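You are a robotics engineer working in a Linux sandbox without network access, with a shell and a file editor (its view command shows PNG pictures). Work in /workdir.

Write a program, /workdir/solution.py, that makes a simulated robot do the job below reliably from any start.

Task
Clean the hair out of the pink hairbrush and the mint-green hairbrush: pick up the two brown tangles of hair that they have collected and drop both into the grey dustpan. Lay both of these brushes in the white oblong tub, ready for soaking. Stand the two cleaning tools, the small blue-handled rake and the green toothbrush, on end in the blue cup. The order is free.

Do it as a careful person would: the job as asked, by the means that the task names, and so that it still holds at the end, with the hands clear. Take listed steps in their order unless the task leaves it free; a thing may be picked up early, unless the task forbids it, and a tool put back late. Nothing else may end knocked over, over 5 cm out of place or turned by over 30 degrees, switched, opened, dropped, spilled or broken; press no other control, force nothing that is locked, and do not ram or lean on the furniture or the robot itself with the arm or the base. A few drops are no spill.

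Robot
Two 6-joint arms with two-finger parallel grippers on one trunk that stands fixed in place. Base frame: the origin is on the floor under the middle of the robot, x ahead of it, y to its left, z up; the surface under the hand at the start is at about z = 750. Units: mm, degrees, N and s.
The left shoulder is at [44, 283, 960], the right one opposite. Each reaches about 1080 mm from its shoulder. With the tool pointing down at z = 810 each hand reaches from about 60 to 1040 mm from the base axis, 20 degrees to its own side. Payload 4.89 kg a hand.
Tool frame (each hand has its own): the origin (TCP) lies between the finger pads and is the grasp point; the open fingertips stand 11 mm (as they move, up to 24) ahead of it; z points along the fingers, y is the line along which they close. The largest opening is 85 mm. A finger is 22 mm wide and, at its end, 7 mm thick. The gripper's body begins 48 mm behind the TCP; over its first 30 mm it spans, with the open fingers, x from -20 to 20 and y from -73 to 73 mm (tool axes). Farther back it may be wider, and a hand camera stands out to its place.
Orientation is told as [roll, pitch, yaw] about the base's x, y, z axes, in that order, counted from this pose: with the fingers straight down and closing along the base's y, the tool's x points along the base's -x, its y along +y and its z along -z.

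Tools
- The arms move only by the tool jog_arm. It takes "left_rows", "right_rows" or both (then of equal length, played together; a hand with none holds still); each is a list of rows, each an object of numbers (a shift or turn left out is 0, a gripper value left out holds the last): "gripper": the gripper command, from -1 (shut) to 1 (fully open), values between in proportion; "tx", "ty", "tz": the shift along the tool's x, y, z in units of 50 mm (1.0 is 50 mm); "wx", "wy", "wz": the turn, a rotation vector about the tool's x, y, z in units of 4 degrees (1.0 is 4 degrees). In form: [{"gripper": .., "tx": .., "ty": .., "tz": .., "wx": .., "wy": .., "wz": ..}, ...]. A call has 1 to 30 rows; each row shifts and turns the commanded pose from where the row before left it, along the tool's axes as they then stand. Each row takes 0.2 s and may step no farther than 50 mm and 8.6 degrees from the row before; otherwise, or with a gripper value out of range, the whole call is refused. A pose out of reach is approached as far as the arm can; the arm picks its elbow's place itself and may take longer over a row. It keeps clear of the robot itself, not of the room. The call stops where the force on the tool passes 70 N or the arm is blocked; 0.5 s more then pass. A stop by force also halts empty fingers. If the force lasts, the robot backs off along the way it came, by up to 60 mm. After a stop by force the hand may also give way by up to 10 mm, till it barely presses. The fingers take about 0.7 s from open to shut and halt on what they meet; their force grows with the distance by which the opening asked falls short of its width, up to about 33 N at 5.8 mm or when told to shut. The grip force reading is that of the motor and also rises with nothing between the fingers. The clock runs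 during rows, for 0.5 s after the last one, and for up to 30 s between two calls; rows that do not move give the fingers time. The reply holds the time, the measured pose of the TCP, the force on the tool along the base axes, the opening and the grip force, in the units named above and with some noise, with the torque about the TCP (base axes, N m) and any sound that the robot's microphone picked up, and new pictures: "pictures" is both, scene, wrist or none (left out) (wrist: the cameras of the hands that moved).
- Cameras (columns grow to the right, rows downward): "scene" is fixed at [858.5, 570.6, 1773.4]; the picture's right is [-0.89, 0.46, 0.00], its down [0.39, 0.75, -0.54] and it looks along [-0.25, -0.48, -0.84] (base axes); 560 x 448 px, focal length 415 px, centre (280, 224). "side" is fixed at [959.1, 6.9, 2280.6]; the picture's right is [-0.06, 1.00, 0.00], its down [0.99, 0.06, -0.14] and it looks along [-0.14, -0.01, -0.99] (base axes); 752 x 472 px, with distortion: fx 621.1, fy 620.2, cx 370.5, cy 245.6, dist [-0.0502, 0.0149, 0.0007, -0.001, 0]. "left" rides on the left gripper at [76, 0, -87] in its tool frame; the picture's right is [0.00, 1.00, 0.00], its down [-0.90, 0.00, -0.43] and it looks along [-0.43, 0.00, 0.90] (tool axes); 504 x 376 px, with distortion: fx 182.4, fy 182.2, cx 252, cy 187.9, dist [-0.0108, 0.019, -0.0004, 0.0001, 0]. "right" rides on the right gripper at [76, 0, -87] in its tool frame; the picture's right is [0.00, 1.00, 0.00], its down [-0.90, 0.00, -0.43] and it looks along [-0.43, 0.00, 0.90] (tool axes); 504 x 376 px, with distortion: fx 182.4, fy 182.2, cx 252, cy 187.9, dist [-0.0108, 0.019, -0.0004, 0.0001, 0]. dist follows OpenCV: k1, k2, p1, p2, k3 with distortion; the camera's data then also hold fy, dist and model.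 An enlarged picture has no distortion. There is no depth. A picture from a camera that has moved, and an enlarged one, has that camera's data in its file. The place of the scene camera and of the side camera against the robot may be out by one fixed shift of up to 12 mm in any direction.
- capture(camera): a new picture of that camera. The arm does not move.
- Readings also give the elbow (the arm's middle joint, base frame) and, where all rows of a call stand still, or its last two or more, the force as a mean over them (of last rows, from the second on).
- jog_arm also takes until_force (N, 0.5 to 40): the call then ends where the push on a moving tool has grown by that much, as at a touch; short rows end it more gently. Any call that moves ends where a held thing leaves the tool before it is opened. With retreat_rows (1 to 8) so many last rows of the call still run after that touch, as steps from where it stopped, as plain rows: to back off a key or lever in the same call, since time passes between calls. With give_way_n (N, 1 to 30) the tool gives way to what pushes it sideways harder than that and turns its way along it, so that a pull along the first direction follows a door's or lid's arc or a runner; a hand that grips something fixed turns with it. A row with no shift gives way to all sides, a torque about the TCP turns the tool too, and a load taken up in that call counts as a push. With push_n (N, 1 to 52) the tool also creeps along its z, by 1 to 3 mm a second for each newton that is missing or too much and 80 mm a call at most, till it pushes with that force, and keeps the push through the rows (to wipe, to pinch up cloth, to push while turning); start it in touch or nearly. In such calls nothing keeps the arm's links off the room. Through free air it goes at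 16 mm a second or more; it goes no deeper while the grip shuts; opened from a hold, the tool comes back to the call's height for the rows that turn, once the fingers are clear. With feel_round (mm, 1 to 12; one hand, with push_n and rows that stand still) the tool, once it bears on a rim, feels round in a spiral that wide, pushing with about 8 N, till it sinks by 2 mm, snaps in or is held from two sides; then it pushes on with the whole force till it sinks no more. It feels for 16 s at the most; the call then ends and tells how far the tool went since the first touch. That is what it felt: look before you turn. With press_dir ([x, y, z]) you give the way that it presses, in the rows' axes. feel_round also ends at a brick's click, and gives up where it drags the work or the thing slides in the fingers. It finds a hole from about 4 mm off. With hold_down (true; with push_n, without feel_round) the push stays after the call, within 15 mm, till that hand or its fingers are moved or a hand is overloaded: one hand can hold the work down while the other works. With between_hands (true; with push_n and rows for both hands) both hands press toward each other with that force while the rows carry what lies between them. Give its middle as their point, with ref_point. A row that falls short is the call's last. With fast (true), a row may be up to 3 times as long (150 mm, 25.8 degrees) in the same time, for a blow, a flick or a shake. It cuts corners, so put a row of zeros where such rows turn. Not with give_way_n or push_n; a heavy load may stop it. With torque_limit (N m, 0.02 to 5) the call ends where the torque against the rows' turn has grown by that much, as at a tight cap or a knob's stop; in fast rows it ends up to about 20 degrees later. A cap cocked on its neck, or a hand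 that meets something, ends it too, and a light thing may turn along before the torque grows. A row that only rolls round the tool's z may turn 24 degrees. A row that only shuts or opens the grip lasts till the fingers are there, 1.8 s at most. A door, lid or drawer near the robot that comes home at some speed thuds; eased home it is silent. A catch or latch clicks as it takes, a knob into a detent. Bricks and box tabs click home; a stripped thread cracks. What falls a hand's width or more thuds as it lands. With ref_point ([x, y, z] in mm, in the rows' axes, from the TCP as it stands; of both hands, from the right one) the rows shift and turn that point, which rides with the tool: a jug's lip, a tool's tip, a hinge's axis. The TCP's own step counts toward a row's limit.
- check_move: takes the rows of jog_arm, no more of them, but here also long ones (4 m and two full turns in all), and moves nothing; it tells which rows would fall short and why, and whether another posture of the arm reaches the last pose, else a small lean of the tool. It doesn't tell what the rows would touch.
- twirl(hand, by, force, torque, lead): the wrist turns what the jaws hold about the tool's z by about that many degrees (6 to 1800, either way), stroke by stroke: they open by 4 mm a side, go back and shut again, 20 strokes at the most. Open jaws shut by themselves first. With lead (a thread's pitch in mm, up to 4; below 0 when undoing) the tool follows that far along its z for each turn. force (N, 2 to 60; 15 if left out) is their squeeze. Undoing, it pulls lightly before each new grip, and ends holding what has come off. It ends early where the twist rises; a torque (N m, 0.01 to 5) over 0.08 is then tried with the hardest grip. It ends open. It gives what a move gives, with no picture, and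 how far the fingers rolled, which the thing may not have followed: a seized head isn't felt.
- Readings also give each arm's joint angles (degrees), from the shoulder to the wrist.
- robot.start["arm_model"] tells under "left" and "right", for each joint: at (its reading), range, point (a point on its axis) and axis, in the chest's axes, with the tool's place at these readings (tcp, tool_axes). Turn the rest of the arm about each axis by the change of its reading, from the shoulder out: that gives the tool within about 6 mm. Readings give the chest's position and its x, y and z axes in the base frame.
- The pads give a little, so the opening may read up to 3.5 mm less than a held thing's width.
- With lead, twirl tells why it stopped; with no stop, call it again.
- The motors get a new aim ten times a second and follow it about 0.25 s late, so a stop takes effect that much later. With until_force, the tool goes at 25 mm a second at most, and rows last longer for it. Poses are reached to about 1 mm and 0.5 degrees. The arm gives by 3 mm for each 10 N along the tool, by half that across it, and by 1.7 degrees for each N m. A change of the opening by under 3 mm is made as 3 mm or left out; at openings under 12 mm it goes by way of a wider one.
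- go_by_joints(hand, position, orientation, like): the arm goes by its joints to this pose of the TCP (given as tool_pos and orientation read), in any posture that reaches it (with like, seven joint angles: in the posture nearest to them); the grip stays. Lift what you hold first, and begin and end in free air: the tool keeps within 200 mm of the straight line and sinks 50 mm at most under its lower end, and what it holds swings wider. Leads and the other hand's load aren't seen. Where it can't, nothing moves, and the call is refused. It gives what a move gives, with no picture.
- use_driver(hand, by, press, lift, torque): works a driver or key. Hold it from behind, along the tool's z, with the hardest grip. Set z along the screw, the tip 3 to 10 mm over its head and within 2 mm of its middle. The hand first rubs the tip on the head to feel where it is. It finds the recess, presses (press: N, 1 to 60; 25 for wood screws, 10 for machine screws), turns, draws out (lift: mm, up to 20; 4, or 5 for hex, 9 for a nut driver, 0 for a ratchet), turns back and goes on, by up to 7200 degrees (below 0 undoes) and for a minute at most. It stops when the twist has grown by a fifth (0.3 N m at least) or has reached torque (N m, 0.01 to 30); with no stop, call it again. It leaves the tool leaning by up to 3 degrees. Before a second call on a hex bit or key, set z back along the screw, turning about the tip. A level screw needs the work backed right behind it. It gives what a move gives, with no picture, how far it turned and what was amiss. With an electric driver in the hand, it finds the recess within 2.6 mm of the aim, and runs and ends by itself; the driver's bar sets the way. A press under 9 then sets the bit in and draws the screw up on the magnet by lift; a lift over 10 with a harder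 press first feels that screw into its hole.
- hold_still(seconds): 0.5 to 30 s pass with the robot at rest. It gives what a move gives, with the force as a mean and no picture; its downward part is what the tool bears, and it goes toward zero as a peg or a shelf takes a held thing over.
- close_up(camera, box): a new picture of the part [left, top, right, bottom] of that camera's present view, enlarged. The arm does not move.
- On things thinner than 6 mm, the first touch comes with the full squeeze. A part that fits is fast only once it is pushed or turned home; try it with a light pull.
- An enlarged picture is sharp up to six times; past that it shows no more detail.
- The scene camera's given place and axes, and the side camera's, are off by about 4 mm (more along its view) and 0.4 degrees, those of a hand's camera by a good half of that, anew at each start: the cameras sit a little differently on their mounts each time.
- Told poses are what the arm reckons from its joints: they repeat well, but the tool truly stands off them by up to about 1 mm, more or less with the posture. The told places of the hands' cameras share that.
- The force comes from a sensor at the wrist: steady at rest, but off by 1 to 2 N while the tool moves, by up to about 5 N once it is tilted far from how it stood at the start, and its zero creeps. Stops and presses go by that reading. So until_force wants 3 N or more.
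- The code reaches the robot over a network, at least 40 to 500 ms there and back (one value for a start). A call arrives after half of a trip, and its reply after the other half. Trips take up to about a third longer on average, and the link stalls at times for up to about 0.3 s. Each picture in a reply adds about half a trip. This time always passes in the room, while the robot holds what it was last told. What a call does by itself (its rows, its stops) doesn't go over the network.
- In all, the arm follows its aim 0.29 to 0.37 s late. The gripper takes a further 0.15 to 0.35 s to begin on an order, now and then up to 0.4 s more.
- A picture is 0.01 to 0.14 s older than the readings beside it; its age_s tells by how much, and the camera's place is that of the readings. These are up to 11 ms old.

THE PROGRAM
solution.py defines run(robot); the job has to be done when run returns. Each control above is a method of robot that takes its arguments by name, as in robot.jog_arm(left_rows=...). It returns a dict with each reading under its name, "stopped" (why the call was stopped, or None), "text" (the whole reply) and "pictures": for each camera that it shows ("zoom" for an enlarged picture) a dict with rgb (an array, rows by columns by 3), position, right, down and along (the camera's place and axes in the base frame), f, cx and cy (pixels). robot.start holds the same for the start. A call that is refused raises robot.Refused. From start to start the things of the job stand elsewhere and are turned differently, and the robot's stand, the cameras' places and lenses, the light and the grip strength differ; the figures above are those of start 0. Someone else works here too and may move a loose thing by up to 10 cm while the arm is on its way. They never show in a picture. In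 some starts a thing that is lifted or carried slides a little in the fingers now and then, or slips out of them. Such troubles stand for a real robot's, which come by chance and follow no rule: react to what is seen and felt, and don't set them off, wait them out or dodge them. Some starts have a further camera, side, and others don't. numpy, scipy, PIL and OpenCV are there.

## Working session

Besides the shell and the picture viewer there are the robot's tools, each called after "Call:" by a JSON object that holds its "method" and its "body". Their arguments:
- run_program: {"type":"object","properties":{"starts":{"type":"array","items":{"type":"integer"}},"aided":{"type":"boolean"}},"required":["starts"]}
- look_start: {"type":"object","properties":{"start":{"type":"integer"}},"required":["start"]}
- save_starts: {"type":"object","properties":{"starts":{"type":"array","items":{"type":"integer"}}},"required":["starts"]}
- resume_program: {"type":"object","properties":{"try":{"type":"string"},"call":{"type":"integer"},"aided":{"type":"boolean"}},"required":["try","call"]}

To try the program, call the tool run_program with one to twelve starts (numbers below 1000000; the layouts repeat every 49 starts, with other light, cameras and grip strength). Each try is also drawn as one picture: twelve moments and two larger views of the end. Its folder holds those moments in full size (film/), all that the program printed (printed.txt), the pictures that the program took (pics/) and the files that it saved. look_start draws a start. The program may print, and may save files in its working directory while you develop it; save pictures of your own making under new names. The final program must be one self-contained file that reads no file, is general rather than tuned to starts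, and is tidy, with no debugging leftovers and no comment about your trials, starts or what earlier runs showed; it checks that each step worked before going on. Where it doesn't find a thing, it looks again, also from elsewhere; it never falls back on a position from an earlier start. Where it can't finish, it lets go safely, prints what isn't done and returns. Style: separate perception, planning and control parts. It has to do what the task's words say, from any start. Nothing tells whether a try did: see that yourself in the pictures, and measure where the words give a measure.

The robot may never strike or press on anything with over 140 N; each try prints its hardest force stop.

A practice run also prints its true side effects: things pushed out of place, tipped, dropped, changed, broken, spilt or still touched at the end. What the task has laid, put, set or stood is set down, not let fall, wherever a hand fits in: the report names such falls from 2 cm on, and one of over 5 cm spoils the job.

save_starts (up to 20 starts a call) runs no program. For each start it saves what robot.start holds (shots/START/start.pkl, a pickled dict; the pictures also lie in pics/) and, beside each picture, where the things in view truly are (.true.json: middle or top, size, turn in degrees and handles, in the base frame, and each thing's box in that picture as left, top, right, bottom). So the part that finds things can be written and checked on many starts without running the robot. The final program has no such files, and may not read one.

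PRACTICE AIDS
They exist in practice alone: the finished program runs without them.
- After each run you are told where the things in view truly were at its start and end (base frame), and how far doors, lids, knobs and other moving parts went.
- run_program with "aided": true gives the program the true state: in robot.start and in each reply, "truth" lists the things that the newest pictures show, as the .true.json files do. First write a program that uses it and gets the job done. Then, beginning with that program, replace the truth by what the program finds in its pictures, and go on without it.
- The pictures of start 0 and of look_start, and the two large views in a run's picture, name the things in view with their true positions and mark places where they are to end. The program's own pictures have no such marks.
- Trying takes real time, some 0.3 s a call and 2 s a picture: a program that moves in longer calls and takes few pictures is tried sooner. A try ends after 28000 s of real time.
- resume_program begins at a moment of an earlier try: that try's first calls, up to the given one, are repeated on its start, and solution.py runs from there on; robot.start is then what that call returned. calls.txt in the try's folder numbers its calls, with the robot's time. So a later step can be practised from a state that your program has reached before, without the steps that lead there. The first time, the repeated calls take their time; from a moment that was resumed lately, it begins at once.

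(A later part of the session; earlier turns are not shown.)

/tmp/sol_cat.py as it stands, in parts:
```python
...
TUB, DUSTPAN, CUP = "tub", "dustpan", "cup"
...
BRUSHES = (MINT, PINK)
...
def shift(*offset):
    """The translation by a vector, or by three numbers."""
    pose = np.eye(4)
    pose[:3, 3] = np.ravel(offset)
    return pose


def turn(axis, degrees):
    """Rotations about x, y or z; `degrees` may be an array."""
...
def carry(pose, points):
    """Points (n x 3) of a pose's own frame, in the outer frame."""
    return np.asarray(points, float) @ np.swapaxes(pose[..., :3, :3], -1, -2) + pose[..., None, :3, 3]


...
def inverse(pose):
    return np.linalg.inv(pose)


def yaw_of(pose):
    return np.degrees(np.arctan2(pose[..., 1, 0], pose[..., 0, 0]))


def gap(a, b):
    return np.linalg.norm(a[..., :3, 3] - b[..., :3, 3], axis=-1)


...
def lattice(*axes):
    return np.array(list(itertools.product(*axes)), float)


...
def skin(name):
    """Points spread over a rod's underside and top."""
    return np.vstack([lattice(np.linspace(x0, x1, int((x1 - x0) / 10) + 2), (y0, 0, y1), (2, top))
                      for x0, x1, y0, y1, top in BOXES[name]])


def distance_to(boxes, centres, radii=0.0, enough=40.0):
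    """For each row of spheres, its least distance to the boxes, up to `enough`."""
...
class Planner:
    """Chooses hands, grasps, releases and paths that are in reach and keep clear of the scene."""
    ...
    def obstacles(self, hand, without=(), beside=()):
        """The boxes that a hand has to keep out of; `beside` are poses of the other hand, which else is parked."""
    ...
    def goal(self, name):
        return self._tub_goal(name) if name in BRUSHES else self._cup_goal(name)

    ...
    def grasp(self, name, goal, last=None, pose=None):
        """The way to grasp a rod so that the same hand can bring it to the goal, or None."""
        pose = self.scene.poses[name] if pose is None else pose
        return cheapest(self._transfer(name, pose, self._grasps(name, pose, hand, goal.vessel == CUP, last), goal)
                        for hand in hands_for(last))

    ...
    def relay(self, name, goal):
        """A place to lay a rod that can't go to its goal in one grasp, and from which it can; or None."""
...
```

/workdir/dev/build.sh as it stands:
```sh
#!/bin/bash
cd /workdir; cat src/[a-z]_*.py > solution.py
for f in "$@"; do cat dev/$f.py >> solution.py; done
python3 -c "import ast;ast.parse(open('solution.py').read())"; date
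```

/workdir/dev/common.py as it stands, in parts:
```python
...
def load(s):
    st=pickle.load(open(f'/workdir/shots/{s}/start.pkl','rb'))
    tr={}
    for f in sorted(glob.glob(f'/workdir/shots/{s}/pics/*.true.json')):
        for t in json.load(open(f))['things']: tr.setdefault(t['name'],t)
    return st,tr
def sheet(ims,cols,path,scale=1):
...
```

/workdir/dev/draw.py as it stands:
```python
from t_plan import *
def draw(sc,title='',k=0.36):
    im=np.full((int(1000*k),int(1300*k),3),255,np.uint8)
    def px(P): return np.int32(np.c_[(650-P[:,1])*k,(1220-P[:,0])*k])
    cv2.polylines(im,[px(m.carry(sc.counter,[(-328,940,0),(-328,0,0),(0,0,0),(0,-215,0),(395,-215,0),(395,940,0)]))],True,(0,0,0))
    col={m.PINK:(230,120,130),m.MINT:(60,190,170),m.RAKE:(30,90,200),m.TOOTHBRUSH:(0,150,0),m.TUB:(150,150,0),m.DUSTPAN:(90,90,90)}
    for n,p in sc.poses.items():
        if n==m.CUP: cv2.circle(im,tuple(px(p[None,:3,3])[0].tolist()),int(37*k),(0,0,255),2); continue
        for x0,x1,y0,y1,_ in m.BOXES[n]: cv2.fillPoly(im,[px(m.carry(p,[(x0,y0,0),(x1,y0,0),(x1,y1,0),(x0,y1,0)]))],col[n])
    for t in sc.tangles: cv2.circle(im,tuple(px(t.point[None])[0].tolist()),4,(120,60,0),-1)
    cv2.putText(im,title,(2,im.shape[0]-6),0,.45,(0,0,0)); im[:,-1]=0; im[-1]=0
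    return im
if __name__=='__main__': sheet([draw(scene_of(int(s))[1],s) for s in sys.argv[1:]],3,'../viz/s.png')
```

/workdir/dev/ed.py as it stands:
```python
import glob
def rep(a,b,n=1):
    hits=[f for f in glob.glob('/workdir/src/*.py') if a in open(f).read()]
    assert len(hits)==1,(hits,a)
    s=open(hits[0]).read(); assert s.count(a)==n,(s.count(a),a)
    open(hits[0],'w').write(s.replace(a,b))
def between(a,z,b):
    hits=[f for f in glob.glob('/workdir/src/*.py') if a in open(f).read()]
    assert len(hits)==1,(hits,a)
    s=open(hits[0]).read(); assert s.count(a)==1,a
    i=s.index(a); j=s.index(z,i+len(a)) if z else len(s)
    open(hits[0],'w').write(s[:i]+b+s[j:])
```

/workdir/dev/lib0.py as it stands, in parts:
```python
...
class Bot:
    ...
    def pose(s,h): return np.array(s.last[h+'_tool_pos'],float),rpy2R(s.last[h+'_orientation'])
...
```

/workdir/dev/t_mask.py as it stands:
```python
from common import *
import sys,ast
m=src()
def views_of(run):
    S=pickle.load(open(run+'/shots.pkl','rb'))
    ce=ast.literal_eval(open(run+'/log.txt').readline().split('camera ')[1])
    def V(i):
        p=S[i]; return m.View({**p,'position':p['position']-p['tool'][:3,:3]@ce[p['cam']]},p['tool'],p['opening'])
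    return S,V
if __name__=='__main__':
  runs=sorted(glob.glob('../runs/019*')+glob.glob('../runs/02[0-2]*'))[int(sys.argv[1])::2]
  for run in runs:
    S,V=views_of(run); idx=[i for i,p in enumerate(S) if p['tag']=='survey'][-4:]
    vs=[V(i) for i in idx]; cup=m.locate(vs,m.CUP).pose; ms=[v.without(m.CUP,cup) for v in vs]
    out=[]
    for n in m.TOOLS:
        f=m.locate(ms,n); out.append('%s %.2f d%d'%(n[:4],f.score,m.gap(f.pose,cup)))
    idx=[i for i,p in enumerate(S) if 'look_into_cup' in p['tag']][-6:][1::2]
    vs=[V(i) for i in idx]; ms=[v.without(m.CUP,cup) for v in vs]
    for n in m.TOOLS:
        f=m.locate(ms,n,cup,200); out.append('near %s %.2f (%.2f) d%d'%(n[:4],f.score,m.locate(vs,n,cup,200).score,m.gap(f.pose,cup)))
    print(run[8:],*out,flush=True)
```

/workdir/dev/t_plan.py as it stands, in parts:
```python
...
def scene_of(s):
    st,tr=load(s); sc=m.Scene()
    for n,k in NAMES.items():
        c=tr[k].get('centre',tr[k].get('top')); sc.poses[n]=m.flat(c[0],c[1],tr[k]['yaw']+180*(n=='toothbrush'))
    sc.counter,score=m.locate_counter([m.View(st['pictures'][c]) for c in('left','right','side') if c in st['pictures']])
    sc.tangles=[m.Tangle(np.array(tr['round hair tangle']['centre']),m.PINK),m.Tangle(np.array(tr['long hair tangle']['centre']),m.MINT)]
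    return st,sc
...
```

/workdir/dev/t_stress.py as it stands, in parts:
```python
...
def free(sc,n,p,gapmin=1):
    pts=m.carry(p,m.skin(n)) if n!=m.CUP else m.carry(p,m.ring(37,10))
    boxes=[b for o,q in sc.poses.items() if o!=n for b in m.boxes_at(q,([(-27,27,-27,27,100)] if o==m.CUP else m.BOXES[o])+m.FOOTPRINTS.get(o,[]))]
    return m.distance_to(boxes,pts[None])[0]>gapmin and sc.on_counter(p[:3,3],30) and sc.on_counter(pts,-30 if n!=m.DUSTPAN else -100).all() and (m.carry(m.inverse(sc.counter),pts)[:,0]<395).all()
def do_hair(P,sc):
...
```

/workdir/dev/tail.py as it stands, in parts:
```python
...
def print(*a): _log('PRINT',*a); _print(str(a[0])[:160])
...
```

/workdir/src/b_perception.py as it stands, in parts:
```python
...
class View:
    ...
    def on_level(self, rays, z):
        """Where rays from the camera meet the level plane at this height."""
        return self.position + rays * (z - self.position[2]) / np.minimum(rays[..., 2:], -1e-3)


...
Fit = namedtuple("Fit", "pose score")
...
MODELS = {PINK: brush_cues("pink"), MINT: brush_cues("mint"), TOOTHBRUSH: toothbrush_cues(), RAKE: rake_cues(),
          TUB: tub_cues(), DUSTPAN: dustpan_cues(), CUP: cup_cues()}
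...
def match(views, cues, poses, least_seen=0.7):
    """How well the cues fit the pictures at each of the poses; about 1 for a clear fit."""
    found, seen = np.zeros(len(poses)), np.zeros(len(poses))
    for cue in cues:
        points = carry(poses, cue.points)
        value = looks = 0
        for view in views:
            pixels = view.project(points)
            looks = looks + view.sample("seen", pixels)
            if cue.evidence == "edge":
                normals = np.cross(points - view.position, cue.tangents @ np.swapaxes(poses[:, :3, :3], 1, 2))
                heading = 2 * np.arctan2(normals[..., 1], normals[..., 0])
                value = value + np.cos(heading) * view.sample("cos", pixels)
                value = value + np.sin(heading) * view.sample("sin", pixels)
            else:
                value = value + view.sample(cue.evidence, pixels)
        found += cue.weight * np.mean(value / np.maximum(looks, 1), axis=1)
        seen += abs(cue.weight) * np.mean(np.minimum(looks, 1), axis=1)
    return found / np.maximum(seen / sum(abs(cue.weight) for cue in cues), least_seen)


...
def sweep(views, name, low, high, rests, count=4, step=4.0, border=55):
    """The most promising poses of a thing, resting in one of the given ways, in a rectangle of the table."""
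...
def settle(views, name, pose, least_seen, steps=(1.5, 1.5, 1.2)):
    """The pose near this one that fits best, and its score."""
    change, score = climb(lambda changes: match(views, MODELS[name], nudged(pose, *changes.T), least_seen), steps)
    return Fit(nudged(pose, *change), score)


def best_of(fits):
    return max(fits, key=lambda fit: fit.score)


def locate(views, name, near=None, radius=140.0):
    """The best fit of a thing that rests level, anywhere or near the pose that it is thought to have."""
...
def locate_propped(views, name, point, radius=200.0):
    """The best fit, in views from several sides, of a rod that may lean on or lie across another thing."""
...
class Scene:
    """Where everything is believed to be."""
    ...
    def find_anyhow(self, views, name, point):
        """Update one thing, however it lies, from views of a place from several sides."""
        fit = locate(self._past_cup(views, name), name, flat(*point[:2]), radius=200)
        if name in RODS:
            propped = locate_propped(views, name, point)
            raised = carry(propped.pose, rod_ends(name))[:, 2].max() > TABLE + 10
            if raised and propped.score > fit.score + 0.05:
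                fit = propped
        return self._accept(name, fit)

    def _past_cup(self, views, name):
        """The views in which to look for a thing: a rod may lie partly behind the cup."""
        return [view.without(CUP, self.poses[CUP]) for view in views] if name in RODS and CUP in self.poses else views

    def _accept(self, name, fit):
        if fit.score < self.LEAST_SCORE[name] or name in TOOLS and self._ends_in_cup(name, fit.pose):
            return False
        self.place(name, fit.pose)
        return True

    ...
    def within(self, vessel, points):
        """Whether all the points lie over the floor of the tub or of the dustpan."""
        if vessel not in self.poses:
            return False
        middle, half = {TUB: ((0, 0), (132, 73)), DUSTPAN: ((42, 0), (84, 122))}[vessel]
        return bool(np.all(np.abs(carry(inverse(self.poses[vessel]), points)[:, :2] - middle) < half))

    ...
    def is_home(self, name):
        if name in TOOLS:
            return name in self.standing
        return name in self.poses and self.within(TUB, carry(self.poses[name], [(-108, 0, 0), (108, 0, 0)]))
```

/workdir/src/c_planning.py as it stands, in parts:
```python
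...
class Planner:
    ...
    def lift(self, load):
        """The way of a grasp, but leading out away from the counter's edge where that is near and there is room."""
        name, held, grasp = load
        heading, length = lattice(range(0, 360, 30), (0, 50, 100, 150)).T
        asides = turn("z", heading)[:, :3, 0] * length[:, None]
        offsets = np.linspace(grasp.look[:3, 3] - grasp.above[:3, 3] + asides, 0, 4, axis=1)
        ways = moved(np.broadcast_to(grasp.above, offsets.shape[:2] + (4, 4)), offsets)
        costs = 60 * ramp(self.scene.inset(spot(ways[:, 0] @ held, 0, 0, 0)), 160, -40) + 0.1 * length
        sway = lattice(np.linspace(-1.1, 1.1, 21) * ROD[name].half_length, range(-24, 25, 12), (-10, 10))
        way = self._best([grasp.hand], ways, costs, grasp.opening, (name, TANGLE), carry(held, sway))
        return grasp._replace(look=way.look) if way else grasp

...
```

View /workdir/viz/s.png

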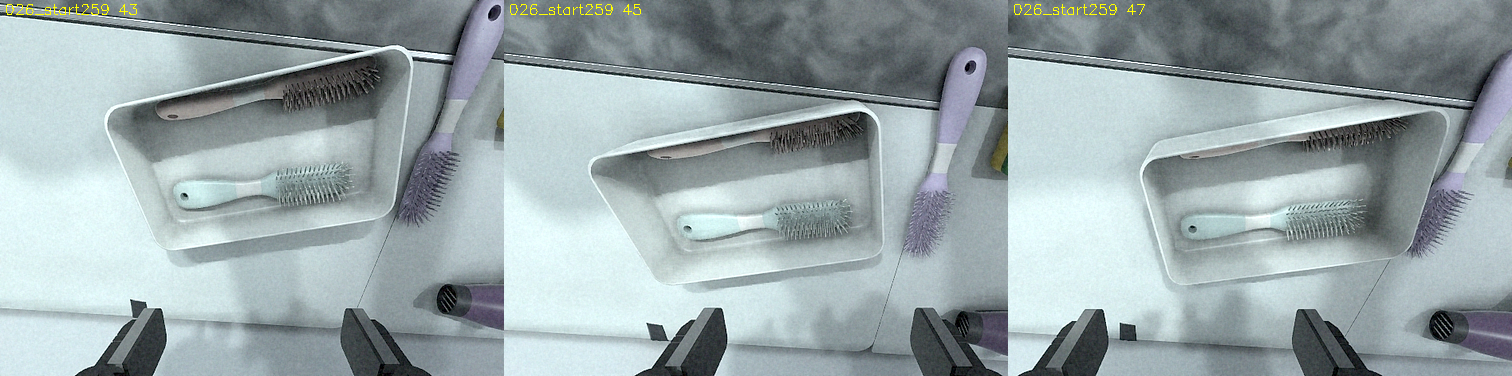

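```bash
cd /workdir/dev; cat > /tmp/x.py <<'E'
from common import *
ims=[]
for s in (12,6,5,21):
    st,tr=load(s); im=np.ascontiguousarray(st['pictures']['scene']['rgb']).astype(np.uint8); cv2.putText(im,str(s),(4,20),0,0.7,(255,255,0),2); ims.append(im)
os.remove('/workdir/viz/s.png'); sheet(ims,2,'/workdir/viz/s.png',1.3)
E
PYTHONPATH=.:$PYTHONPATH python /tmp/x.py
cat > /tmp/y.py <<'E'
from t_mask import *
S,V=views_of('../runs/026_start259')
print([(i,p['tag'],p['rgb'].shape, 'dist' in p) for i,p in enumerate(S)][40:52])
vs=[V(i) for i in (44,46,48)]
tub=S[44]['poses']['tub']
print([t for t in S[44]['truth'] if 'pink' in t['name']])
f=m.locate(vs,m.PINK,tub,200); print('level',f.score,f.pose[:3,3])
f=m.locate_propped(vs,m.PINK,tub[:3,3]); print('propped',f.score,f.pose[:3,3])
for roll in (-65,65):
    poses=m.sweep(vs,m.PINK,tub[:2,3]-200,tub[:2,3]+200,[m.shift(0,0,22)@m.turn('x',roll)])
    f=m.best_of(m.settle(vs,m.PINK,p,0.7,(2,2,1.5,3,2)) for p in poses); print(roll,f.score,f.pose[:3,3])
for v in vs:
    ins=np.abs(m.carry(m.inverse(tub),v.on_level(v.rays,770).reshape(-1,3))[:,:2])<(130,70)
    ins=ins.all(axis=1).reshape(v.rays.shape[:2])
    for c in('pink','mint','brown'): print(c,round((v.maps[c]*ins*(v.maps[c]>.5)).sum()*((tub[:3,3]-v.position)@v.axes[2])**2/np.prod(v.focal)),end=' ')
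    print(m.locate([v],m.PINK,tub,200).score)
E
PYTHONPATH=.:$PYTHONPATH python /tmp/y.py
```

```text
[(40, 'survey/search', (376, 504, 3), True), (41, 'survey/search', (376, 504, 3), False), (42, 'survey/search', (376, 504, 3), True), (43, 'survey/search', (376, 504, 3), False), (44, 'survey/search', (376, 504, 3), True), (45, 'survey/search', (376, 504, 3), False), (46, 'survey/search', (376, 504, 3), True), (47, 'survey/search', (376, 504, 3), False), (48, 'survey', (376, 504, 3), False), (49, 'survey', (376, 504, 3), False), (50, 'survey', (376, 504, 3), False), (51, 'survey', (376, 504, 3), False)]
[{'name': 'pink hairbrush', 'centre': [842.0, 502.0, 773.0], 'size': [224.0, 48.0, 29.0], 'yaw': 105.0, 'tilt': 66, 'foot_top_z': [745.0, 802.0]}]
level 0.2108944653797298 [894.38518144 506.60162176 750.        ]
propped 0.29507016385326684 [832.13380429 500.63927424 766.4031232 ]
-65 0.339853860545016 [830.43606144 475.62972083 792.87517696]
65 0.4111291757562498 [824.13718144 503.54514867 791.96827341]
pink 861 mint 4083 brown 0 0.381294751792108
pink 331 mint 3492 brown 0 0.3249537244698278
pink 0 mint 3100 brown 0 0.20729517053419927
```

View /workdir/viz/s.png

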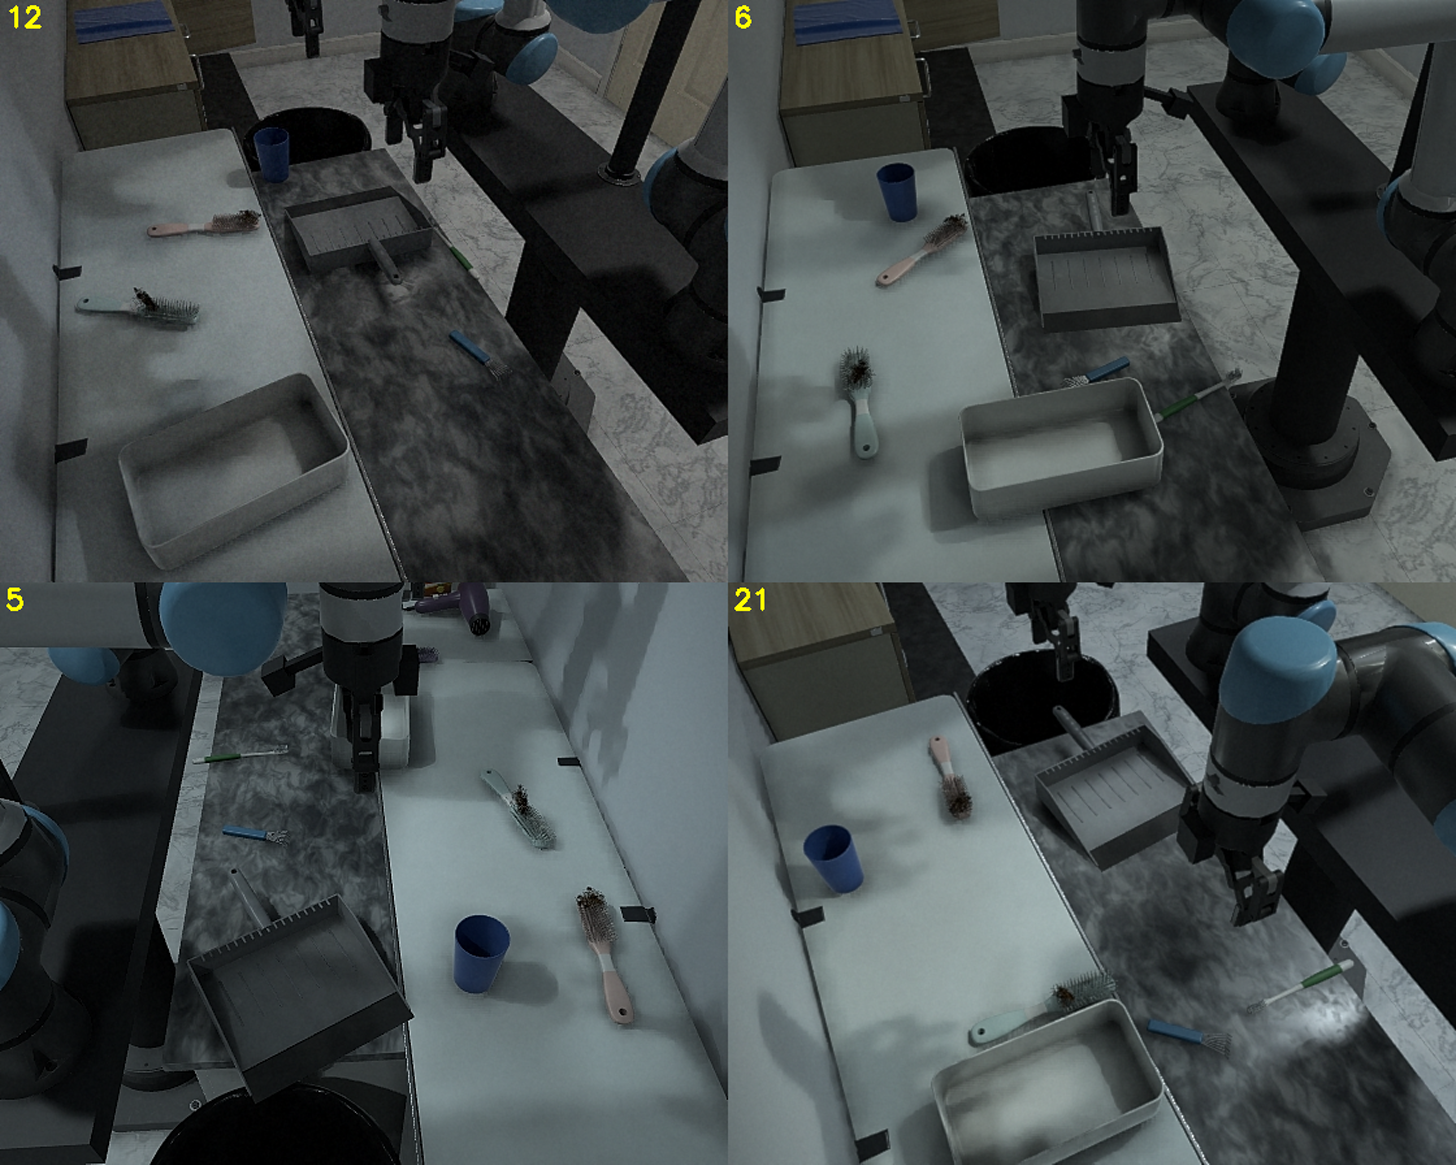

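```bash
cd /workdir/dev; python - <<'E'
from ed import *
rep('lattice(range(0, 360, 30), (0, 50, 100, 150)).T','lattice(range(0, 360, 15), range(0, 201, 50)).T')
rep('range(-24, 25, 12), (-10, 10))','range(-15, 16, 10), (-10, 10))')
rep('asides, 0, 4, axis=1)','asides, 0, 5, axis=1)')
E
python t_plan.py r 12 6 5 21 3 8| sed -E 's/ y-?[0-9]+ z[0-9]+//g'
cat > /tmp/y.py <<'E'
from t_mask import *
S,V=views_of('../runs/026_start259')
def test(vs,name,tub):
    f=m.locate(vs,name,tub,60)
    col=[c for c in m.MODELS[name] if c.evidence in('pink','mint')]
    return '%.2f/%.2f'%(f.score,m.match(vs,col,f.pose[None])[0])
vs=[V(i) for i in (43,45,47)]
print('POS',test(vs,m.PINK,S[44]['poses']['tub']),[test([v],m.PINK,S[44]['poses']['tub']) for v in vs])
for run in sorted(glob.glob('../runs/026*')+glob.glob('../runs/022*')):
    S,V=views_of(run); o=[]
    i=[i for i,p in enumerate(S) if p['tag']=='put_down' and m.MINT in p['poses'] and m.gap(p['poses'][m.MINT],p['poses']['tub'])<60 and m.PINK in p['poses'] and m.gap(p['poses'][m.PINK],p['poses']['tub'])>100]
    if i: o.append('pink '+test([V(i[0])],m.PINK,S[i[0]]['poses']['tub']))
    tub=S[4]['poses']['tub']; vs=[V(k) for k in range(4)]
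    o.append('empty '+test(vs,m.MINT,tub)+' '+test(vs,m.PINK,tub))
    print(run[8:],*o,flush=True)
E
PYTHONPATH=.:$PYTHONPATH python /tmp/y.py
```

```text
12 mint l t20 c34>t28 c17 L0:129>145  | pink l t10 c30>t22 c15 | rake l t28 c28>t48 c11 L100:82>188  | toot relay l t0 c2  L0:8>8 l t28 c20>t48 c6 1s
6 mint l t11 c54>t22 c13 | pink l t21 c63>t29 c14 | rake r t28 c31>t48 c10 | toot relay l t0 c11  L0:58>58 r t28 c26>t48 c5 1s
5 mint l t0 c19>t20 c17 | pink r t0 c28>t15 c24 L50:96>146  | rake l t28 c41>t48 c11 L100:102>163  | toot l t28 c21>t48 c5 L100:63>161  1s
21 mint DRAG l t0 c3  | pink r t0 c51>t26 c47 L100:82>182  | rake relay l t0 c1 r t28 c29>t48 c11 | toot r t28 c23>t48 c6 L0:69>94  2s
3 mint l t20 c74>t28 c22 L50:114>172  | pink DRAG r t35 c99  | rake relay l t0 c4  L50:73>108 l t28 c30>t48 c10 | toot l t28 c20>t48 c5 L100:59>181  2s
8 mint DRAG l t30 c100  | pink r t10 c77>t22 c40 | rake relay r t0 c7  L50:104>154 r t28 c30>t48 c10 | toot r t28 c25>t48 c4 L50:75>130  2s
POS 0.39/0.19 ['0.48/0.27', '0.43/0.23', '0.34/0.17']
022_start101 pink 0.28/0.00 empty 0.19/-0.00 0.19/0.00
022_start103 pink 0.31/0.00 empty 0.35/0.10 0.28/0.00
022_start106 pink 0.29/0.00 empty 0.25/-0.00 0.25/0.00
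022_start108 pink 0.32/0.00 empty 0.21/0.00 0.21/0.00
022_start111 pink 0.31/0.00 empty 0.23/0.00 0.23/0.00
022_start113 pink 0.32/0.00 empty 0.23/-0.00 0.24/0.00
022_start69 pink 0.24/0.00 empty 0.26/0.00 0.26/0.00
022_start76 pink 0.32/0.00 empty 0.28/0.00 0.28/0.00
022_start77 pink 0.22/0.00 empty 0.21/0.11 0.18/0.00
022_start82 pink 0.29/0.00 empty 0.26/-0.00 0.26/0.00
022_start98 pink 0.28/0.00 empty 0.15/-0.00 0.15/0.00
022_start99 pink 0.30/0.00 empty 0.29/0.00 0.29/0.00
026_start247 pink 0.26/0.00 empty 0.23/-0.00 0.23/0.00
026_start251 pink 0.27/0.00 empty 0.20/0.00 0.20/0.00
026_start254 pink 0.25/0.00 empty 0.16/-0.00 0.18/-0.00
026_start257 pink 0.27/0.00 empty 0.19/0.00 0.18/0.00
026_start259 pink 0.29/0.00 empty 0.26/0.00 0.26/0.00
026_start262 pink 0.32/0.00 empty 0.21/0.00 0.21/0.00
026_start263 pink 0.26/0.00 empty 0.18/-0.00 0.18/0.00
026_start266 pink 0.29/0.00 empty 0.20/0.01 0.19/0.01
026_start269 pink 0.29/0.00 empty 0.20/-0.00 0.21/0.00
026_start271 pink 0.32/0.00 empty 0.30/0.01 0.29/0.00
026_start274 pink 0.27/0.00 empty 0.14/-0.00 0.14/0.00
026_start276 pink 0.32/0.00 empty 0.21/0.00 0.21/0.00
```

```bash
cd /workdir/dev; cat > /tmp/y.py <<'E'
from t_plan import *
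for s in (12,6,21):
    st,sc=scene_of(s); P=m.Planner(st,sc); sc.tangles=[]
    n=m.TOOTHBRUSH
    for k in (m.PINK,m.MINT,m.RAKE): del sc.poses[k]
    g=P.goal(n); w=P.grasp(n,g) or P.grasp(n,P.relay(n,g))
    pose=sc.poses.pop(n); held=m.inverse(w.touch)@pose
    boxes=P.obstacles(w.hand,(n,))
    sway = m.lattice(np.linspace(-1.1, 1.1, 21) * 95, range(-15, 16, 10), (-10, 10))
    print(s,pose[:3,3],m.yaw_of(pose),m.distance_to(boxes,m.carry(w.above@held,sway)[None]),m.distance_to(boxes,m.carry(w.above@held,m.skin(n))[None]),sc.poses['dustpan'][:3,3],m.yaw_of(sc.poses['dustpan']))
E
PYTHONPATH=.:$PYTHONPATH python /tmp/y.py
```

```text
12 [325.  54. 750.] 95.0 [7.94930441] [16.74684155] [480. -12. 750.] -90.0
6 [472. 358. 750.] 19.0 [-2.48046976] [4.18277129] [529.  -1. 750.] 82.0
21 [335. 267. 750.] 180.0 [-14.5] [-5.] [ 418. -238.  750.] 98.0
```

```bash
cd /workdir/dev; python - <<'E'
from ed import *
rep('''                fit = propped
        return self._accept(name, fit)
''','''                fit = propped
        # In the tub a brush may lie on its side against the wall, so there its colour counts double.
        if name in BRUSHES and self.within(TUB, [fit.pose[:3, 3]]):
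            colour = [cue for cue in MODELS[name] if cue.evidence in ("pink", "mint")]
            fit = Fit(fit.pose, fit.score + match(views, colour, fit.pose[None])[0])
        return self._accept(name, fit)
''')
E
sed -i 's/sc.on_counter(p\[:3,3\],30)/sc.inset(p[:3,3])>30/; s/sc.on_counter(pts,-30 if n!=m.DUSTPAN else -100).all()/(sc.inset(pts)>(-30 if n!=m.DUSTPAN else -100)).all()/' t_stress.py
cat > /tmp/y.py <<'E'
from t_mask import *
S,V=views_of('../runs/026_start259')
sc=m.Scene(); sc.poses=dict(S[44]['poses']); sc.counter=S[44]['counter']
vs=[V(i) for i in (43,45,47)]
print(sc.find_anyhow(vs,m.PINK,sc.poses['tub'][:3,3]),sc.poses.get(m.PINK),sc.is_home(m.PINK))
print(m.carry(m.inverse(sc.poses['tub'])@sc.poses[m.PINK],[(-108,0,0),(108,0,0)]))
E
PYTHONPATH=.:$PYTHONPATH python /tmp/y.py; python lint.py
```

```text
True [[-1.89733640e-01 -9.81835600e-01  0.00000000e+00  8.35240061e+02]
 [ 9.81835600e-01 -1.89733640e-01  0.00000000e+00  4.97628388e+02]
 [ 0.00000000e+00  0.00000000e+00  1.00000000e+00  7.50000000e+02]
 [ 0.00000000e+00  0.00000000e+00  0.00000000e+00  1.00000000e+00]] True
[[-99.6032113   69.396492     0.        ]
 [115.906473    54.85084071   0.        ]]
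unused []
unknown set()
unused in update {'goal'}
long [] lines 1896
```

```bash
cd /workdir; mkdir -p bak/v027; cp src/*.py bak/v027/; dev/build.sh tail
```

```text
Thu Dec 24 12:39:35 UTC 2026
```

Call:
{"method": "run_program", "body": {"starts": [254,257,259,304,315,302,325,319,312,317,309,314], "aided": true}}

```text
start 254: the program ran to its end; ended at 336 s after 163 calls; force stops 0; side effects: none; picture: runs/027_start254/film.png
truly, at the start (base frame, mm): round hair tangle middle [919.0, -112.0, 781.0]; dustpan middle [580.0, -12.0, 782.0], turned -90.0 degrees; long hair tangle middle [1044.0, 139.0, 794.0]; pink hairbrush middle [840.0, -161.0, 764.0], turned 30.0 degrees; soaking tub top [755.0, 318.0, 753.0], turned -1.0 degrees; mint hairbrush middle [1023.0, 114.0, 764.0], turned 60.0 degrees; brush-cleaning rake middle [521.0, 318.0, 757.0], turned -92.0 degrees; plastic cup middle [824.0, -313.0, 800.0], turned 161.0 degrees; old toothbrush middle [444.0, 267.0, 758.0], turned -90.0 degrees
truly, at the end (base frame, mm): round hair tangle middle [535.0, -60.0, 761.0]; dustpan middle [580.0, -12.0, 782.0], turned -90.0 degrees; long hair tangle middle [627.0, -50.0, 759.0]; pink hairbrush middle [751.0, 281.0, 768.0], turned 175.0 degrees; soaking tub top [755.0, 318.0, 753.0], turned -1.0 degrees; mint hairbrush middle [756.0, 353.0, 768.0], turned 0.0 degrees; brush-cleaning rake middle [832.0, -320.0, 812.0], turned 138.0 degrees; plastic cup middle [824.0, -313.0, 800.0], turned 161.0 degrees; old toothbrush middle [843.0, -305.0, 841.0], turned -12.0 degrees
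truly, parts that move: top right table drawer slides from 0 (shut) to 344 (open) mm: 0 at the start, 0 to 0 on the way, 0 at the end; centre table drawer slides from 0 (shut) to 344 (open) mm: 0 at the start, 0 to 0 on the way, 0 at the end
The job is done.

start 257: the program ran to its end; ended at 526 s after 274 calls; force stops 0; side effects: none; picture: runs/027_start257/film.png
truly, at the start (base frame, mm): round hair tangle middle [679.0, -143.0, 781.0]; dustpan middle [480.0, -12.0, 782.0], turned -90.0 degrees; long hair tangle middle [885.0, 47.0, 794.0]; pink hairbrush middle [769.0, -163.0, 764.0], turned 167.0 degrees; soaking tub top [801.0, 389.0, 753.0], turned 9.0 degrees; mint hairbrush middle [910.0, 26.0, 764.0], turned 151.0 degrees; brush-cleaning rake middle [399.0, 309.0, 757.0], turned 110.0 degrees; plastic cup middle [589.0, -302.0, 800.0], turned -160.0 degrees; old toothbrush middle [325.0, 54.0, 758.0], turned -85.0 degrees; soaking tub middle [801.0, 389.0, 787.0], turned 9.0 degrees
truly, at the end (base frame, mm): round hair tangle middle [442.0, -62.0, 762.0]; dustpan middle [480.0, -12.0, 782.0], turned -90.0 degrees; long hair tangle middle [528.0, -41.0, 759.0]; pink hairbrush middle [796.0, 423.0, 768.0], turned 11.0 degrees; soaking tub top [801.0, 389.0, 753.0], turned 9.0 degrees; mint hairbrush middle [808.0, 353.0, 768.0], turned 9.0 degrees; brush-cleaning rake middle [599.0, -310.0, 812.0], turned 142.0 degrees; plastic cup middle [589.0, -302.0, 800.0], turned -160.0 degrees; old toothbrush middle [596.0, -309.0, 846.0], turned -36.0 degrees
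truly, parts that move: top right table drawer slides from 0 (shut) to 344 (open) mm: 0 at the start, 0 to 0 on the way, 0 at the end; middle right table drawer slides from 0 (shut) to 344 (open) mm: 0 at the start, 0 to 0 on the way, 0 at the end
toothbrush: it is not in the fingers
toothbrush: it is not in the fingers
toothbrush: it is not in the fingers
The job is done.

start 259: the program ran to its end; ended at 506 s after 230 calls; force stops 0; side effects: none; picture: runs/027_start259/film.png
truly, at the start (base frame, mm): round hair tangle middle [992.0, -120.0, 781.0]; dustpan middle [619.0, -114.0, 782.0], turned 87.0 degrees; long hair tangle middle [926.0, 101.0, 794.0]; pink hairbrush middle [1080.0, -93.0, 764.0], turned -164.0 degrees; soaking tub top [899.0, 504.0, 753.0], turned -76.0 degrees; mint hairbrush middle [925.0, 133.0, 764.0], turned -78.0 degrees; brush-cleaning rake middle [549.0, 367.0, 757.0], turned -72.0 degrees; plastic cup middle [957.0, -235.0, 800.0], turned 71.0 degrees; old toothbrush middle [685.0, 205.0, 758.0], turned -165.0 degrees
truly, at the end (base frame, mm): round hair tangle middle [574.0, -69.0, 759.0]; dustpan middle [619.0, -114.0, 782.0], turned 87.0 degrees; long hair tangle middle [661.0, -69.0, 759.0]; pink hairbrush middle [869.0, 495.0, 768.0], turned 105.0 degrees; soaking tub top [899.0, 504.0, 753.0], turned -76.0 degrees; mint hairbrush middle [934.0, 512.0, 768.0], turned -78.0 degrees; brush-cleaning rake middle [970.0, -235.0, 812.0], turned 179.0 degrees; plastic cup middle [957.0, -235.0, 800.0], turned 71.0 degrees; old toothbrush middle [969.0, -242.0, 843.0], turned -9.0 degrees
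truly, parts that move: centre table drawer slides from 0 (shut) to 344 (open) mm: 0 at the start, 0 to 0 on the way, 0 at the end; top right table drawer slides from 0 (shut) to 344 (open) mm: 0 at the start, 0 to 0 on the way, 0 at the end
toothbrush: it is not in the fingers
toothbrush: it is not in the fingers
The job is done.

start 304: the program ran to its end; ended at 401 s after 203 calls; force stops 0; side effects: none; picture: runs/027_start304/film.png
truly, at the start (base frame, mm): round hair tangle middle [694.0, -296.0, 781.0]; dustpan middle [450.0, -90.0, 782.0], turned -173.0 degrees; long hair tangle middle [983.0, -160.0, 794.0]; pink hairbrush middle [602.0, -306.0, 764.0], turned 5.0 degrees; soaking tub top [681.0, 232.0, 753.0], turned -112.0 degrees; mint hairbrush middle [985.0, -129.0, 764.0], turned -82.0 degrees; brush-cleaning rake middle [410.0, 348.0, 757.0], turned -180.0 degrees; plastic cup middle [811.0, -352.0, 800.0], turned 164.0 degrees; old toothbrush middle [412.0, 204.0, 758.0], turned 128.0 degrees; soaking tub middle [681.0, 232.0, 787.0], turned -112.0 degrees; lilac hairbrush middle [706.0, 560.0, 764.0], turned 3.0 degrees
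truly, at the end (base frame, mm): round hair tangle middle [415.0, -140.0, 759.0]; dustpan middle [450.0, -90.0, 782.0], turned -173.0 degrees; long hair tangle middle [416.0, -54.0, 759.0]; pink hairbrush middle [650.0, 243.0, 768.0], turned 68.0 degrees; soaking tub top [681.0, 232.0, 753.0], turned -112.0 degrees; mint hairbrush middle [716.0, 219.0, 768.0], turned 67.0 degrees; brush-cleaning rake middle [821.0, -360.0, 812.0], turned 142.0 degrees; plastic cup middle [811.0, -352.0, 800.0], turned 164.0 degrees; old toothbrush middle [829.0, -344.0, 841.0], turned -3.0 degrees
truly, parts that move: centre table drawer slides from 0 (shut) to 344 (open) mm: 0 at the start, 0 to 0 on the way, 0 at the end
toothbrush: it is not in the fingers
The job is done.

start 315: the program ran to its end; ended at 361 s after 179 calls; force stops 0; side effects: none; picture: runs/027_start315/film.png
truly, at the start (base frame, mm): round hair tangle middle [683.0, -275.0, 781.0]; dustpan middle [418.0, -238.0, 782.0], turned 98.0 degrees; long hair tangle middle [664.0, 145.0, 794.0]; pink hairbrush middle [677.0, -367.0, 764.0], turned 85.0 degrees; soaking tub top [742.0, 264.0, 753.0], turned -1.0 degrees; mint hairbrush middle [696.0, 138.0, 764.0], turned 178.0 degrees; brush-cleaning rake middle [526.0, 264.0, 757.0], turned 139.0 degrees; plastic cup middle [906.0, -218.0, 800.0], turned -7.0 degrees; old toothbrush middle [335.0, 267.0, 758.0], turned 0.0 degrees; soaking tub middle [742.0, 264.0, 787.0], turned -1.0 degrees
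truly, at the end (base frame, mm): round hair tangle middle [369.0, -204.0, 759.0]; dustpan middle [418.0, -238.0, 782.0], turned 98.0 degrees; long hair tangle middle [446.0, -186.0, 759.0]; pink hairbrush middle [739.0, 303.0, 768.0], turned -4.0 degrees; soaking tub top [742.0, 264.0, 753.0], turned -1.0 degrees; mint hairbrush middle [741.0, 228.0, 768.0], turned -3.0 degrees; brush-cleaning rake middle [916.0, -217.0, 811.0], turned -167.0 degrees; plastic cup middle [906.0, -218.0, 800.0], turned -7.0 degrees; old toothbrush middle [914.0, -219.0, 844.0], turned 8.0 degrees
truly, parts that move: top right table drawer slides from 0 (shut) to 344 (open) mm: 0 at the start, 0 to 0 on the way, 0 at the end
The job is done.

start 302: the program ran to its end; ended at 350 s after 178 calls; force stops 0; side effects: none; picture: runs/027_start302/film.png
truly, at the start (base frame, mm): round hair tangle middle [1106.0, -97.0, 781.0]; dustpan middle [603.0, -127.0, 782.0], turned -120.0 degrees; long hair tangle middle [1062.0, 120.0, 794.0]; pink hairbrush middle [1016.0, -118.0, 764.0], turned 12.0 degrees; soaking tub top [781.0, 282.0, 753.0], turned 82.0 degrees; mint hairbrush middle [1060.0, 89.0, 764.0], turned 96.0 degrees; brush-cleaning rake middle [572.0, 171.0, 757.0], turned 147.0 degrees; plastic cup middle [975.0, -314.0, 800.0], turned -174.0 degrees; old toothbrush middle [543.0, 300.0, 758.0], turned -37.0 degrees; soaking tub middle [781.0, 282.0, 787.0], turned 82.0 degrees
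truly, at the end (base frame, mm): round hair tangle middle [541.0, -138.0, 762.0]; dustpan middle [603.0, -127.0, 782.0], turned -120.0 degrees; long hair tangle middle [635.0, -185.0, 759.0]; pink hairbrush middle [825.0, 275.0, 768.0], turned 81.0 degrees; soaking tub top [781.0, 282.0, 753.0], turned 82.0 degrees; mint hairbrush middle [745.0, 288.0, 768.0], turned 84.0 degrees; brush-cleaning rake middle [987.0, -315.0, 812.0], turned -179.0 degrees; plastic cup middle [975.0, -314.0, 800.0], turned -174.0 degrees; old toothbrush middle [984.0, -316.0, 846.0], turned 1.0 degrees
truly, parts that move: top right table drawer slides from 0 (shut) to 344 (open) mm: 0 at the start, 0 to 0 on the way, 0 at the end; middle right table drawer slides from 0 (shut) to 344 (open) mm: 0 at the start, 0 to 0 on the way, 0 at the end; centre table drawer slides from 0 (shut) to 344 (open) mm: 0 at the start, 0 to 0 on the way, 0 at the end
The job is done.

start 325: the program ran to its end; ended at 401 s after 182 calls; force stops 0; side effects: none; picture: runs/027_start325/film.png
truly, at the start (base frame, mm): round hair tangle middle [863.0, -221.0, 781.0]; dustpan middle [504.0, -228.0, 782.0], turned 88.0 degrees; long hair tangle middle [1017.0, -7.0, 794.0]; pink hairbrush middle [779.0, -183.0, 764.0], turned -25.0 degrees; soaking tub top [818.0, 175.0, 753.0], turned -94.0 degrees; mint hairbrush middle [1010.0, -37.0, 764.0], turned 88.0 degrees; brush-cleaning rake middle [508.0, 331.0, 757.0], turned -56.0 degrees; plastic cup middle [951.0, -356.0, 800.0], turned -135.0 degrees; old toothbrush middle [329.0, -5.0, 758.0], turned 85.0 degrees
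truly, at the end (base frame, mm): round hair tangle middle [552.0, -185.0, 761.0]; dustpan middle [504.0, -228.0, 782.0], turned 88.0 degrees; long hair tangle middle [451.0, -180.0, 759.0]; pink hairbrush middle [787.0, 175.0, 768.0], turned -93.0 degrees; soaking tub top [818.0, 175.0, 753.0], turned -94.0 degrees; mint hairbrush middle [858.0, 171.0, 768.0], turned 87.0 degrees; brush-cleaning rake middle [963.0, -355.0, 812.0], turned -177.0 degrees; plastic cup middle [951.0, -356.0, 800.0], turned -135.0 degrees; old toothbrush middle [959.0, -361.0, 845.0], turned -6.0 degrees
truly, parts that move: top right table drawer slides from 0 (shut) to 344 (open) mm: 0 at the start, 0 to 0 on the way, 0 at the end; middle right table drawer slides from 0 (shut) to 344 (open) mm: 0 at the start, 0 to 0 on the way, 0 at the end; centre table drawer slides from 0 (shut) to 344 (open) mm: 0 at the start, 0 to 0 on the way, 0 at the end; top left table drawer slides from 0 (shut) to 344 (open) mm: 0 at the start, 0 to 0 on the way, 0 at the end
The job is done.

start 319: the program ran to its end; ended at 488 s after 230 calls; force stops 0; side effects: none; picture: runs/027_start319/film.png
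truly, at the start (base frame, mm): round hair tangle middle [948.0, -227.0, 781.0]; dustpan middle [580.0, -12.0, 782.0], turned -90.0 degrees; long hair tangle middle [978.0, 88.0, 794.0]; pink hairbrush middle [987.0, -311.0, 764.0], turned 114.0 degrees; soaking tub top [771.0, 337.0, 753.0], turned -48.0 degrees; mint hairbrush middle [952.0, 105.0, 764.0], turned -23.0 degrees; brush-cleaning rake middle [558.0, 356.0, 757.0], turned 98.0 degrees; plastic cup middle [722.0, -235.0, 800.0], turned 93.0 degrees; old toothbrush middle [434.0, 203.0, 758.0], turned 82.0 degrees; soaking tub middle [771.0, 337.0, 787.0], turned -48.0 degrees
truly, at the end (base frame, mm): round hair tangle middle [540.0, -57.0, 759.0]; dustpan middle [580.0, -12.0, 782.0], turned -90.0 degrees; long hair tangle middle [631.0, -54.0, 759.0]; pink hairbrush middle [799.0, 362.0, 768.0], turned -47.0 degrees; soaking tub top [771.0, 337.0, 753.0], turned -48.0 degrees; mint hairbrush middle [745.0, 316.0, 768.0], turned -49.0 degrees; brush-cleaning rake middle [729.0, -242.0, 811.0], turned 139.0 degrees; plastic cup middle [722.0, -235.0, 800.0], turned 93.0 degrees; old toothbrush middle [725.0, -244.0, 844.0], turned -45.0 degrees
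truly, parts that move: top right table drawer slides from 0 (shut) to 344 (open) mm: 0 at the start, 0 to 0 on the way, 0 at the end; centre table drawer slides from 0 (shut) to 344 (open) mm: 0 at the start, 0 to 0 on the way, 0 at the end
hair tangle: it is no longer where it was
The job is done.

start 312: the program ran to its end; ended at 506 s after 262 calls; force stops 0; side effects: none; picture: runs/027_start312/film.png
truly, at the start (base frame, mm): round hair tangle middle [793.0, -269.0, 781.0]; dustpan middle [614.0, -253.0, 782.0], turned 92.0 degrees; long hair tangle middle [839.0, 66.0, 794.0]; pink hairbrush middle [859.0, -334.0, 764.0], turned 135.0 degrees; soaking tub top [937.0, 230.0, 753.0], turned -177.0 degrees; mint hairbrush middle [868.0, 55.0, 764.0], turned 170.0 degrees; brush-cleaning rake middle [596.0, 334.0, 757.0], turned -44.0 degrees; plastic cup middle [1118.0, -319.0, 800.0], turned 80.0 degrees; old toothbrush middle [500.0, 156.0, 758.0], turned -89.0 degrees
truly, at the end (base frame, mm): round hair tangle middle [660.0, -206.0, 761.0]; dustpan middle [614.0, -253.0, 782.0], turned 92.0 degrees; long hair tangle middle [566.0, -213.0, 759.0]; pink hairbrush middle [942.0, 266.0, 768.0], turned 2.0 degrees; soaking tub top [937.0, 230.0, 753.0], turned -177.0 degrees; mint hairbrush middle [943.0, 195.0, 768.0], turned -174.0 degrees; brush-cleaning rake middle [1128.0, -320.0, 811.0], turned 178.0 degrees; plastic cup middle [1118.0, -319.0, 800.0], turned 80.0 degrees; old toothbrush middle [1126.0, -320.0, 844.0], turned -1.0 degrees
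truly, parts that move: top right table drawer slides from 0 (shut) to 344 (open) mm: 0 at the start, 0 to 0 on the way, 0 at the end; centre table drawer slides from 0 (shut) to 344 (open) mm: 0 at the start, 0 to 0 on the way, 0 at the end
mint hairbrush: the tub is no longer where it was
mint hairbrush: the tub is no longer where it was
The job is done.

start 317: the program ran to its end; ended at 500 s after 220 calls; force stops 0; side effects: none; picture: runs/027_start317/film.png
truly, at the start (base frame, mm): round hair tangle middle [755.0, -82.0, 781.0]; dustpan middle [562.0, -24.0, 782.0], turned 97.0 degrees; long hair tangle middle [906.0, 150.0, 794.0]; pink hairbrush middle [846.0, -95.0, 764.0], turned 171.0 degrees; soaking tub top [711.0, 431.0, 753.0], turned 149.0 degrees; mint hairbrush middle [937.0, 140.0, 764.0], turned 173.0 degrees; brush-cleaning rake middle [443.0, 360.0, 757.0], turned -89.0 degrees; plastic cup middle [1044.0, -78.0, 800.0], turned 89.0 degrees; old toothbrush middle [517.0, 317.0, 758.0], turned 97.0 degrees; soaking tub middle [711.0, 431.0, 787.0], turned 149.0 degrees
truly, at the end (base frame, mm): round hair tangle middle [514.0, 18.0, 759.0]; dustpan middle [562.0, -24.0, 782.0], turned 97.0 degrees; long hair tangle middle [580.0, 6.0, 759.0]; pink hairbrush middle [688.0, 400.0, 768.0], turned -33.0 degrees; soaking tub top [711.0, 431.0, 753.0], turned 149.0 degrees; mint hairbrush middle [725.0, 459.0, 768.0], turned 152.0 degrees; brush-cleaning rake middle [1054.0, -76.0, 811.0], turned -168.0 degrees; plastic cup middle [1044.0, -78.0, 800.0], turned 89.0 degrees; old toothbrush middle [1052.0, -79.0, 844.0], turned 4.0 degrees
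truly, parts that move: top right table drawer slides from 0 (shut) to 344 (open) mm: 0 at the start, 0 to 0 on the way, 0 at the end; middle right table drawer slides from 0 (shut) to 344 (open) mm: 0 at the start, 0 to 0 on the way, 0 at the end; centre table drawer slides from 0 (shut) to 344 (open) mm: 0 at the start, 0 to 0 on the way, 0 at the end; top left table drawer slides from 0 (shut) to 344 (open) mm: 0 at the start, 0 to 0 on the way, 0 at the end
toothbrush: it is not in the fingers
The job is done.

start 309: the program ran to its end; ended at 433 s after 212 calls; force stops 0; side effects: none; picture: runs/027_start309/film.png
truly, at the start (base frame, mm): round hair tangle middle [865.0, -175.0, 781.0]; dustpan middle [626.0, -112.0, 782.0], turned 84.0 degrees; long hair tangle middle [990.0, 63.0, 794.0]; pink hairbrush middle [957.0, -168.0, 764.0], turned -177.0 degrees; soaking tub top [787.0, 444.0, 753.0], turned -15.0 degrees; mint hairbrush middle [966.0, 42.0, 764.0], turned 53.0 degrees; brush-cleaning rake middle [505.0, 371.0, 757.0], turned 82.0 degrees; plastic cup middle [1066.0, -308.0, 800.0], turned 37.0 degrees; old toothbrush middle [685.0, 216.0, 758.0], turned 90.0 degrees; soaking tub middle [787.0, 444.0, 787.0], turned -15.0 degrees
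truly, at the end (base frame, mm): round hair tangle middle [575.0, -58.0, 759.0]; dustpan middle [626.0, -112.0, 782.0], turned 84.0 degrees; long hair tangle middle [687.0, -71.0, 759.0]; pink hairbrush middle [800.0, 484.0, 768.0], turned 164.0 degrees; soaking tub top [787.0, 444.0, 753.0], turned -15.0 degrees; mint hairbrush middle [775.0, 410.0, 768.0], turned -15.0 degrees; brush-cleaning rake middle [1076.0, -309.0, 811.0], turned -179.0 degrees; plastic cup middle [1066.0, -308.0, 800.0], turned 37.0 degrees; old toothbrush middle [1074.0, -306.0, 844.0], turned 3.0 degrees
truly, parts that move: top right table drawer slides from 0 (shut) to 344 (open) mm: 0 at the start, 0 to 0 on the way, 0 at the end; hair dryer switch slides from 0 (shut) to 24 (open) mm: -0 at the start, -0 to -0 on the way, -0 at the end
The job is done.

start 314: the program ran to its end; ended at 371 s after 168 calls; force stops 0; side effects: none; picture: runs/027_start314/film.png
truly, at the start (base frame, mm): round hair tangle middle [828.0, -121.0, 781.0]; dustpan middle [413.0, -176.0, 782.0], turned -92.0 degrees; long hair tangle middle [590.0, -116.0, 794.0]; pink hairbrush middle [839.0, -213.0, 764.0], turned 96.0 degrees; soaking tub top [639.0, 321.0, 753.0], turned 105.0 degrees; mint hairbrush middle [586.0, -146.0, 764.0], turned 94.0 degrees; brush-cleaning rake middle [430.0, 279.0, 757.0], turned 176.0 degrees; plastic cup middle [707.0, -398.0, 800.0], turned 140.0 degrees; old toothbrush middle [308.0, 313.0, 758.0], turned 75.0 degrees; soaking tub middle [639.0, 321.0, 787.0], turned 105.0 degrees
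truly, at the end (base frame, mm): round hair tangle middle [370.0, -219.0, 759.0]; dustpan middle [413.0, -176.0, 782.0], turned -92.0 degrees; long hair tangle middle [458.0, -203.0, 759.0]; pink hairbrush middle [606.0, 312.0, 768.0], turned -75.0 degrees; soaking tub top [639.0, 321.0, 753.0], turned 105.0 degrees; mint hairbrush middle [672.0, 332.0, 768.0], turned -74.0 degrees; brush-cleaning rake middle [716.0, -404.0, 812.0], turned 144.0 degrees; plastic cup middle [707.0, -398.0, 800.0], turned 140.0 degrees; old toothbrush middle [711.0, -405.0, 844.0], turned -40.0 degrees; sponge middle [550.0, 650.0, 766.0]
truly, parts that move: spray bottle trigger turns from 0 (shut) to 20 (open) degrees: -0 at the start, -0 to -0 on the way, -0 at the end
The job is done.
```

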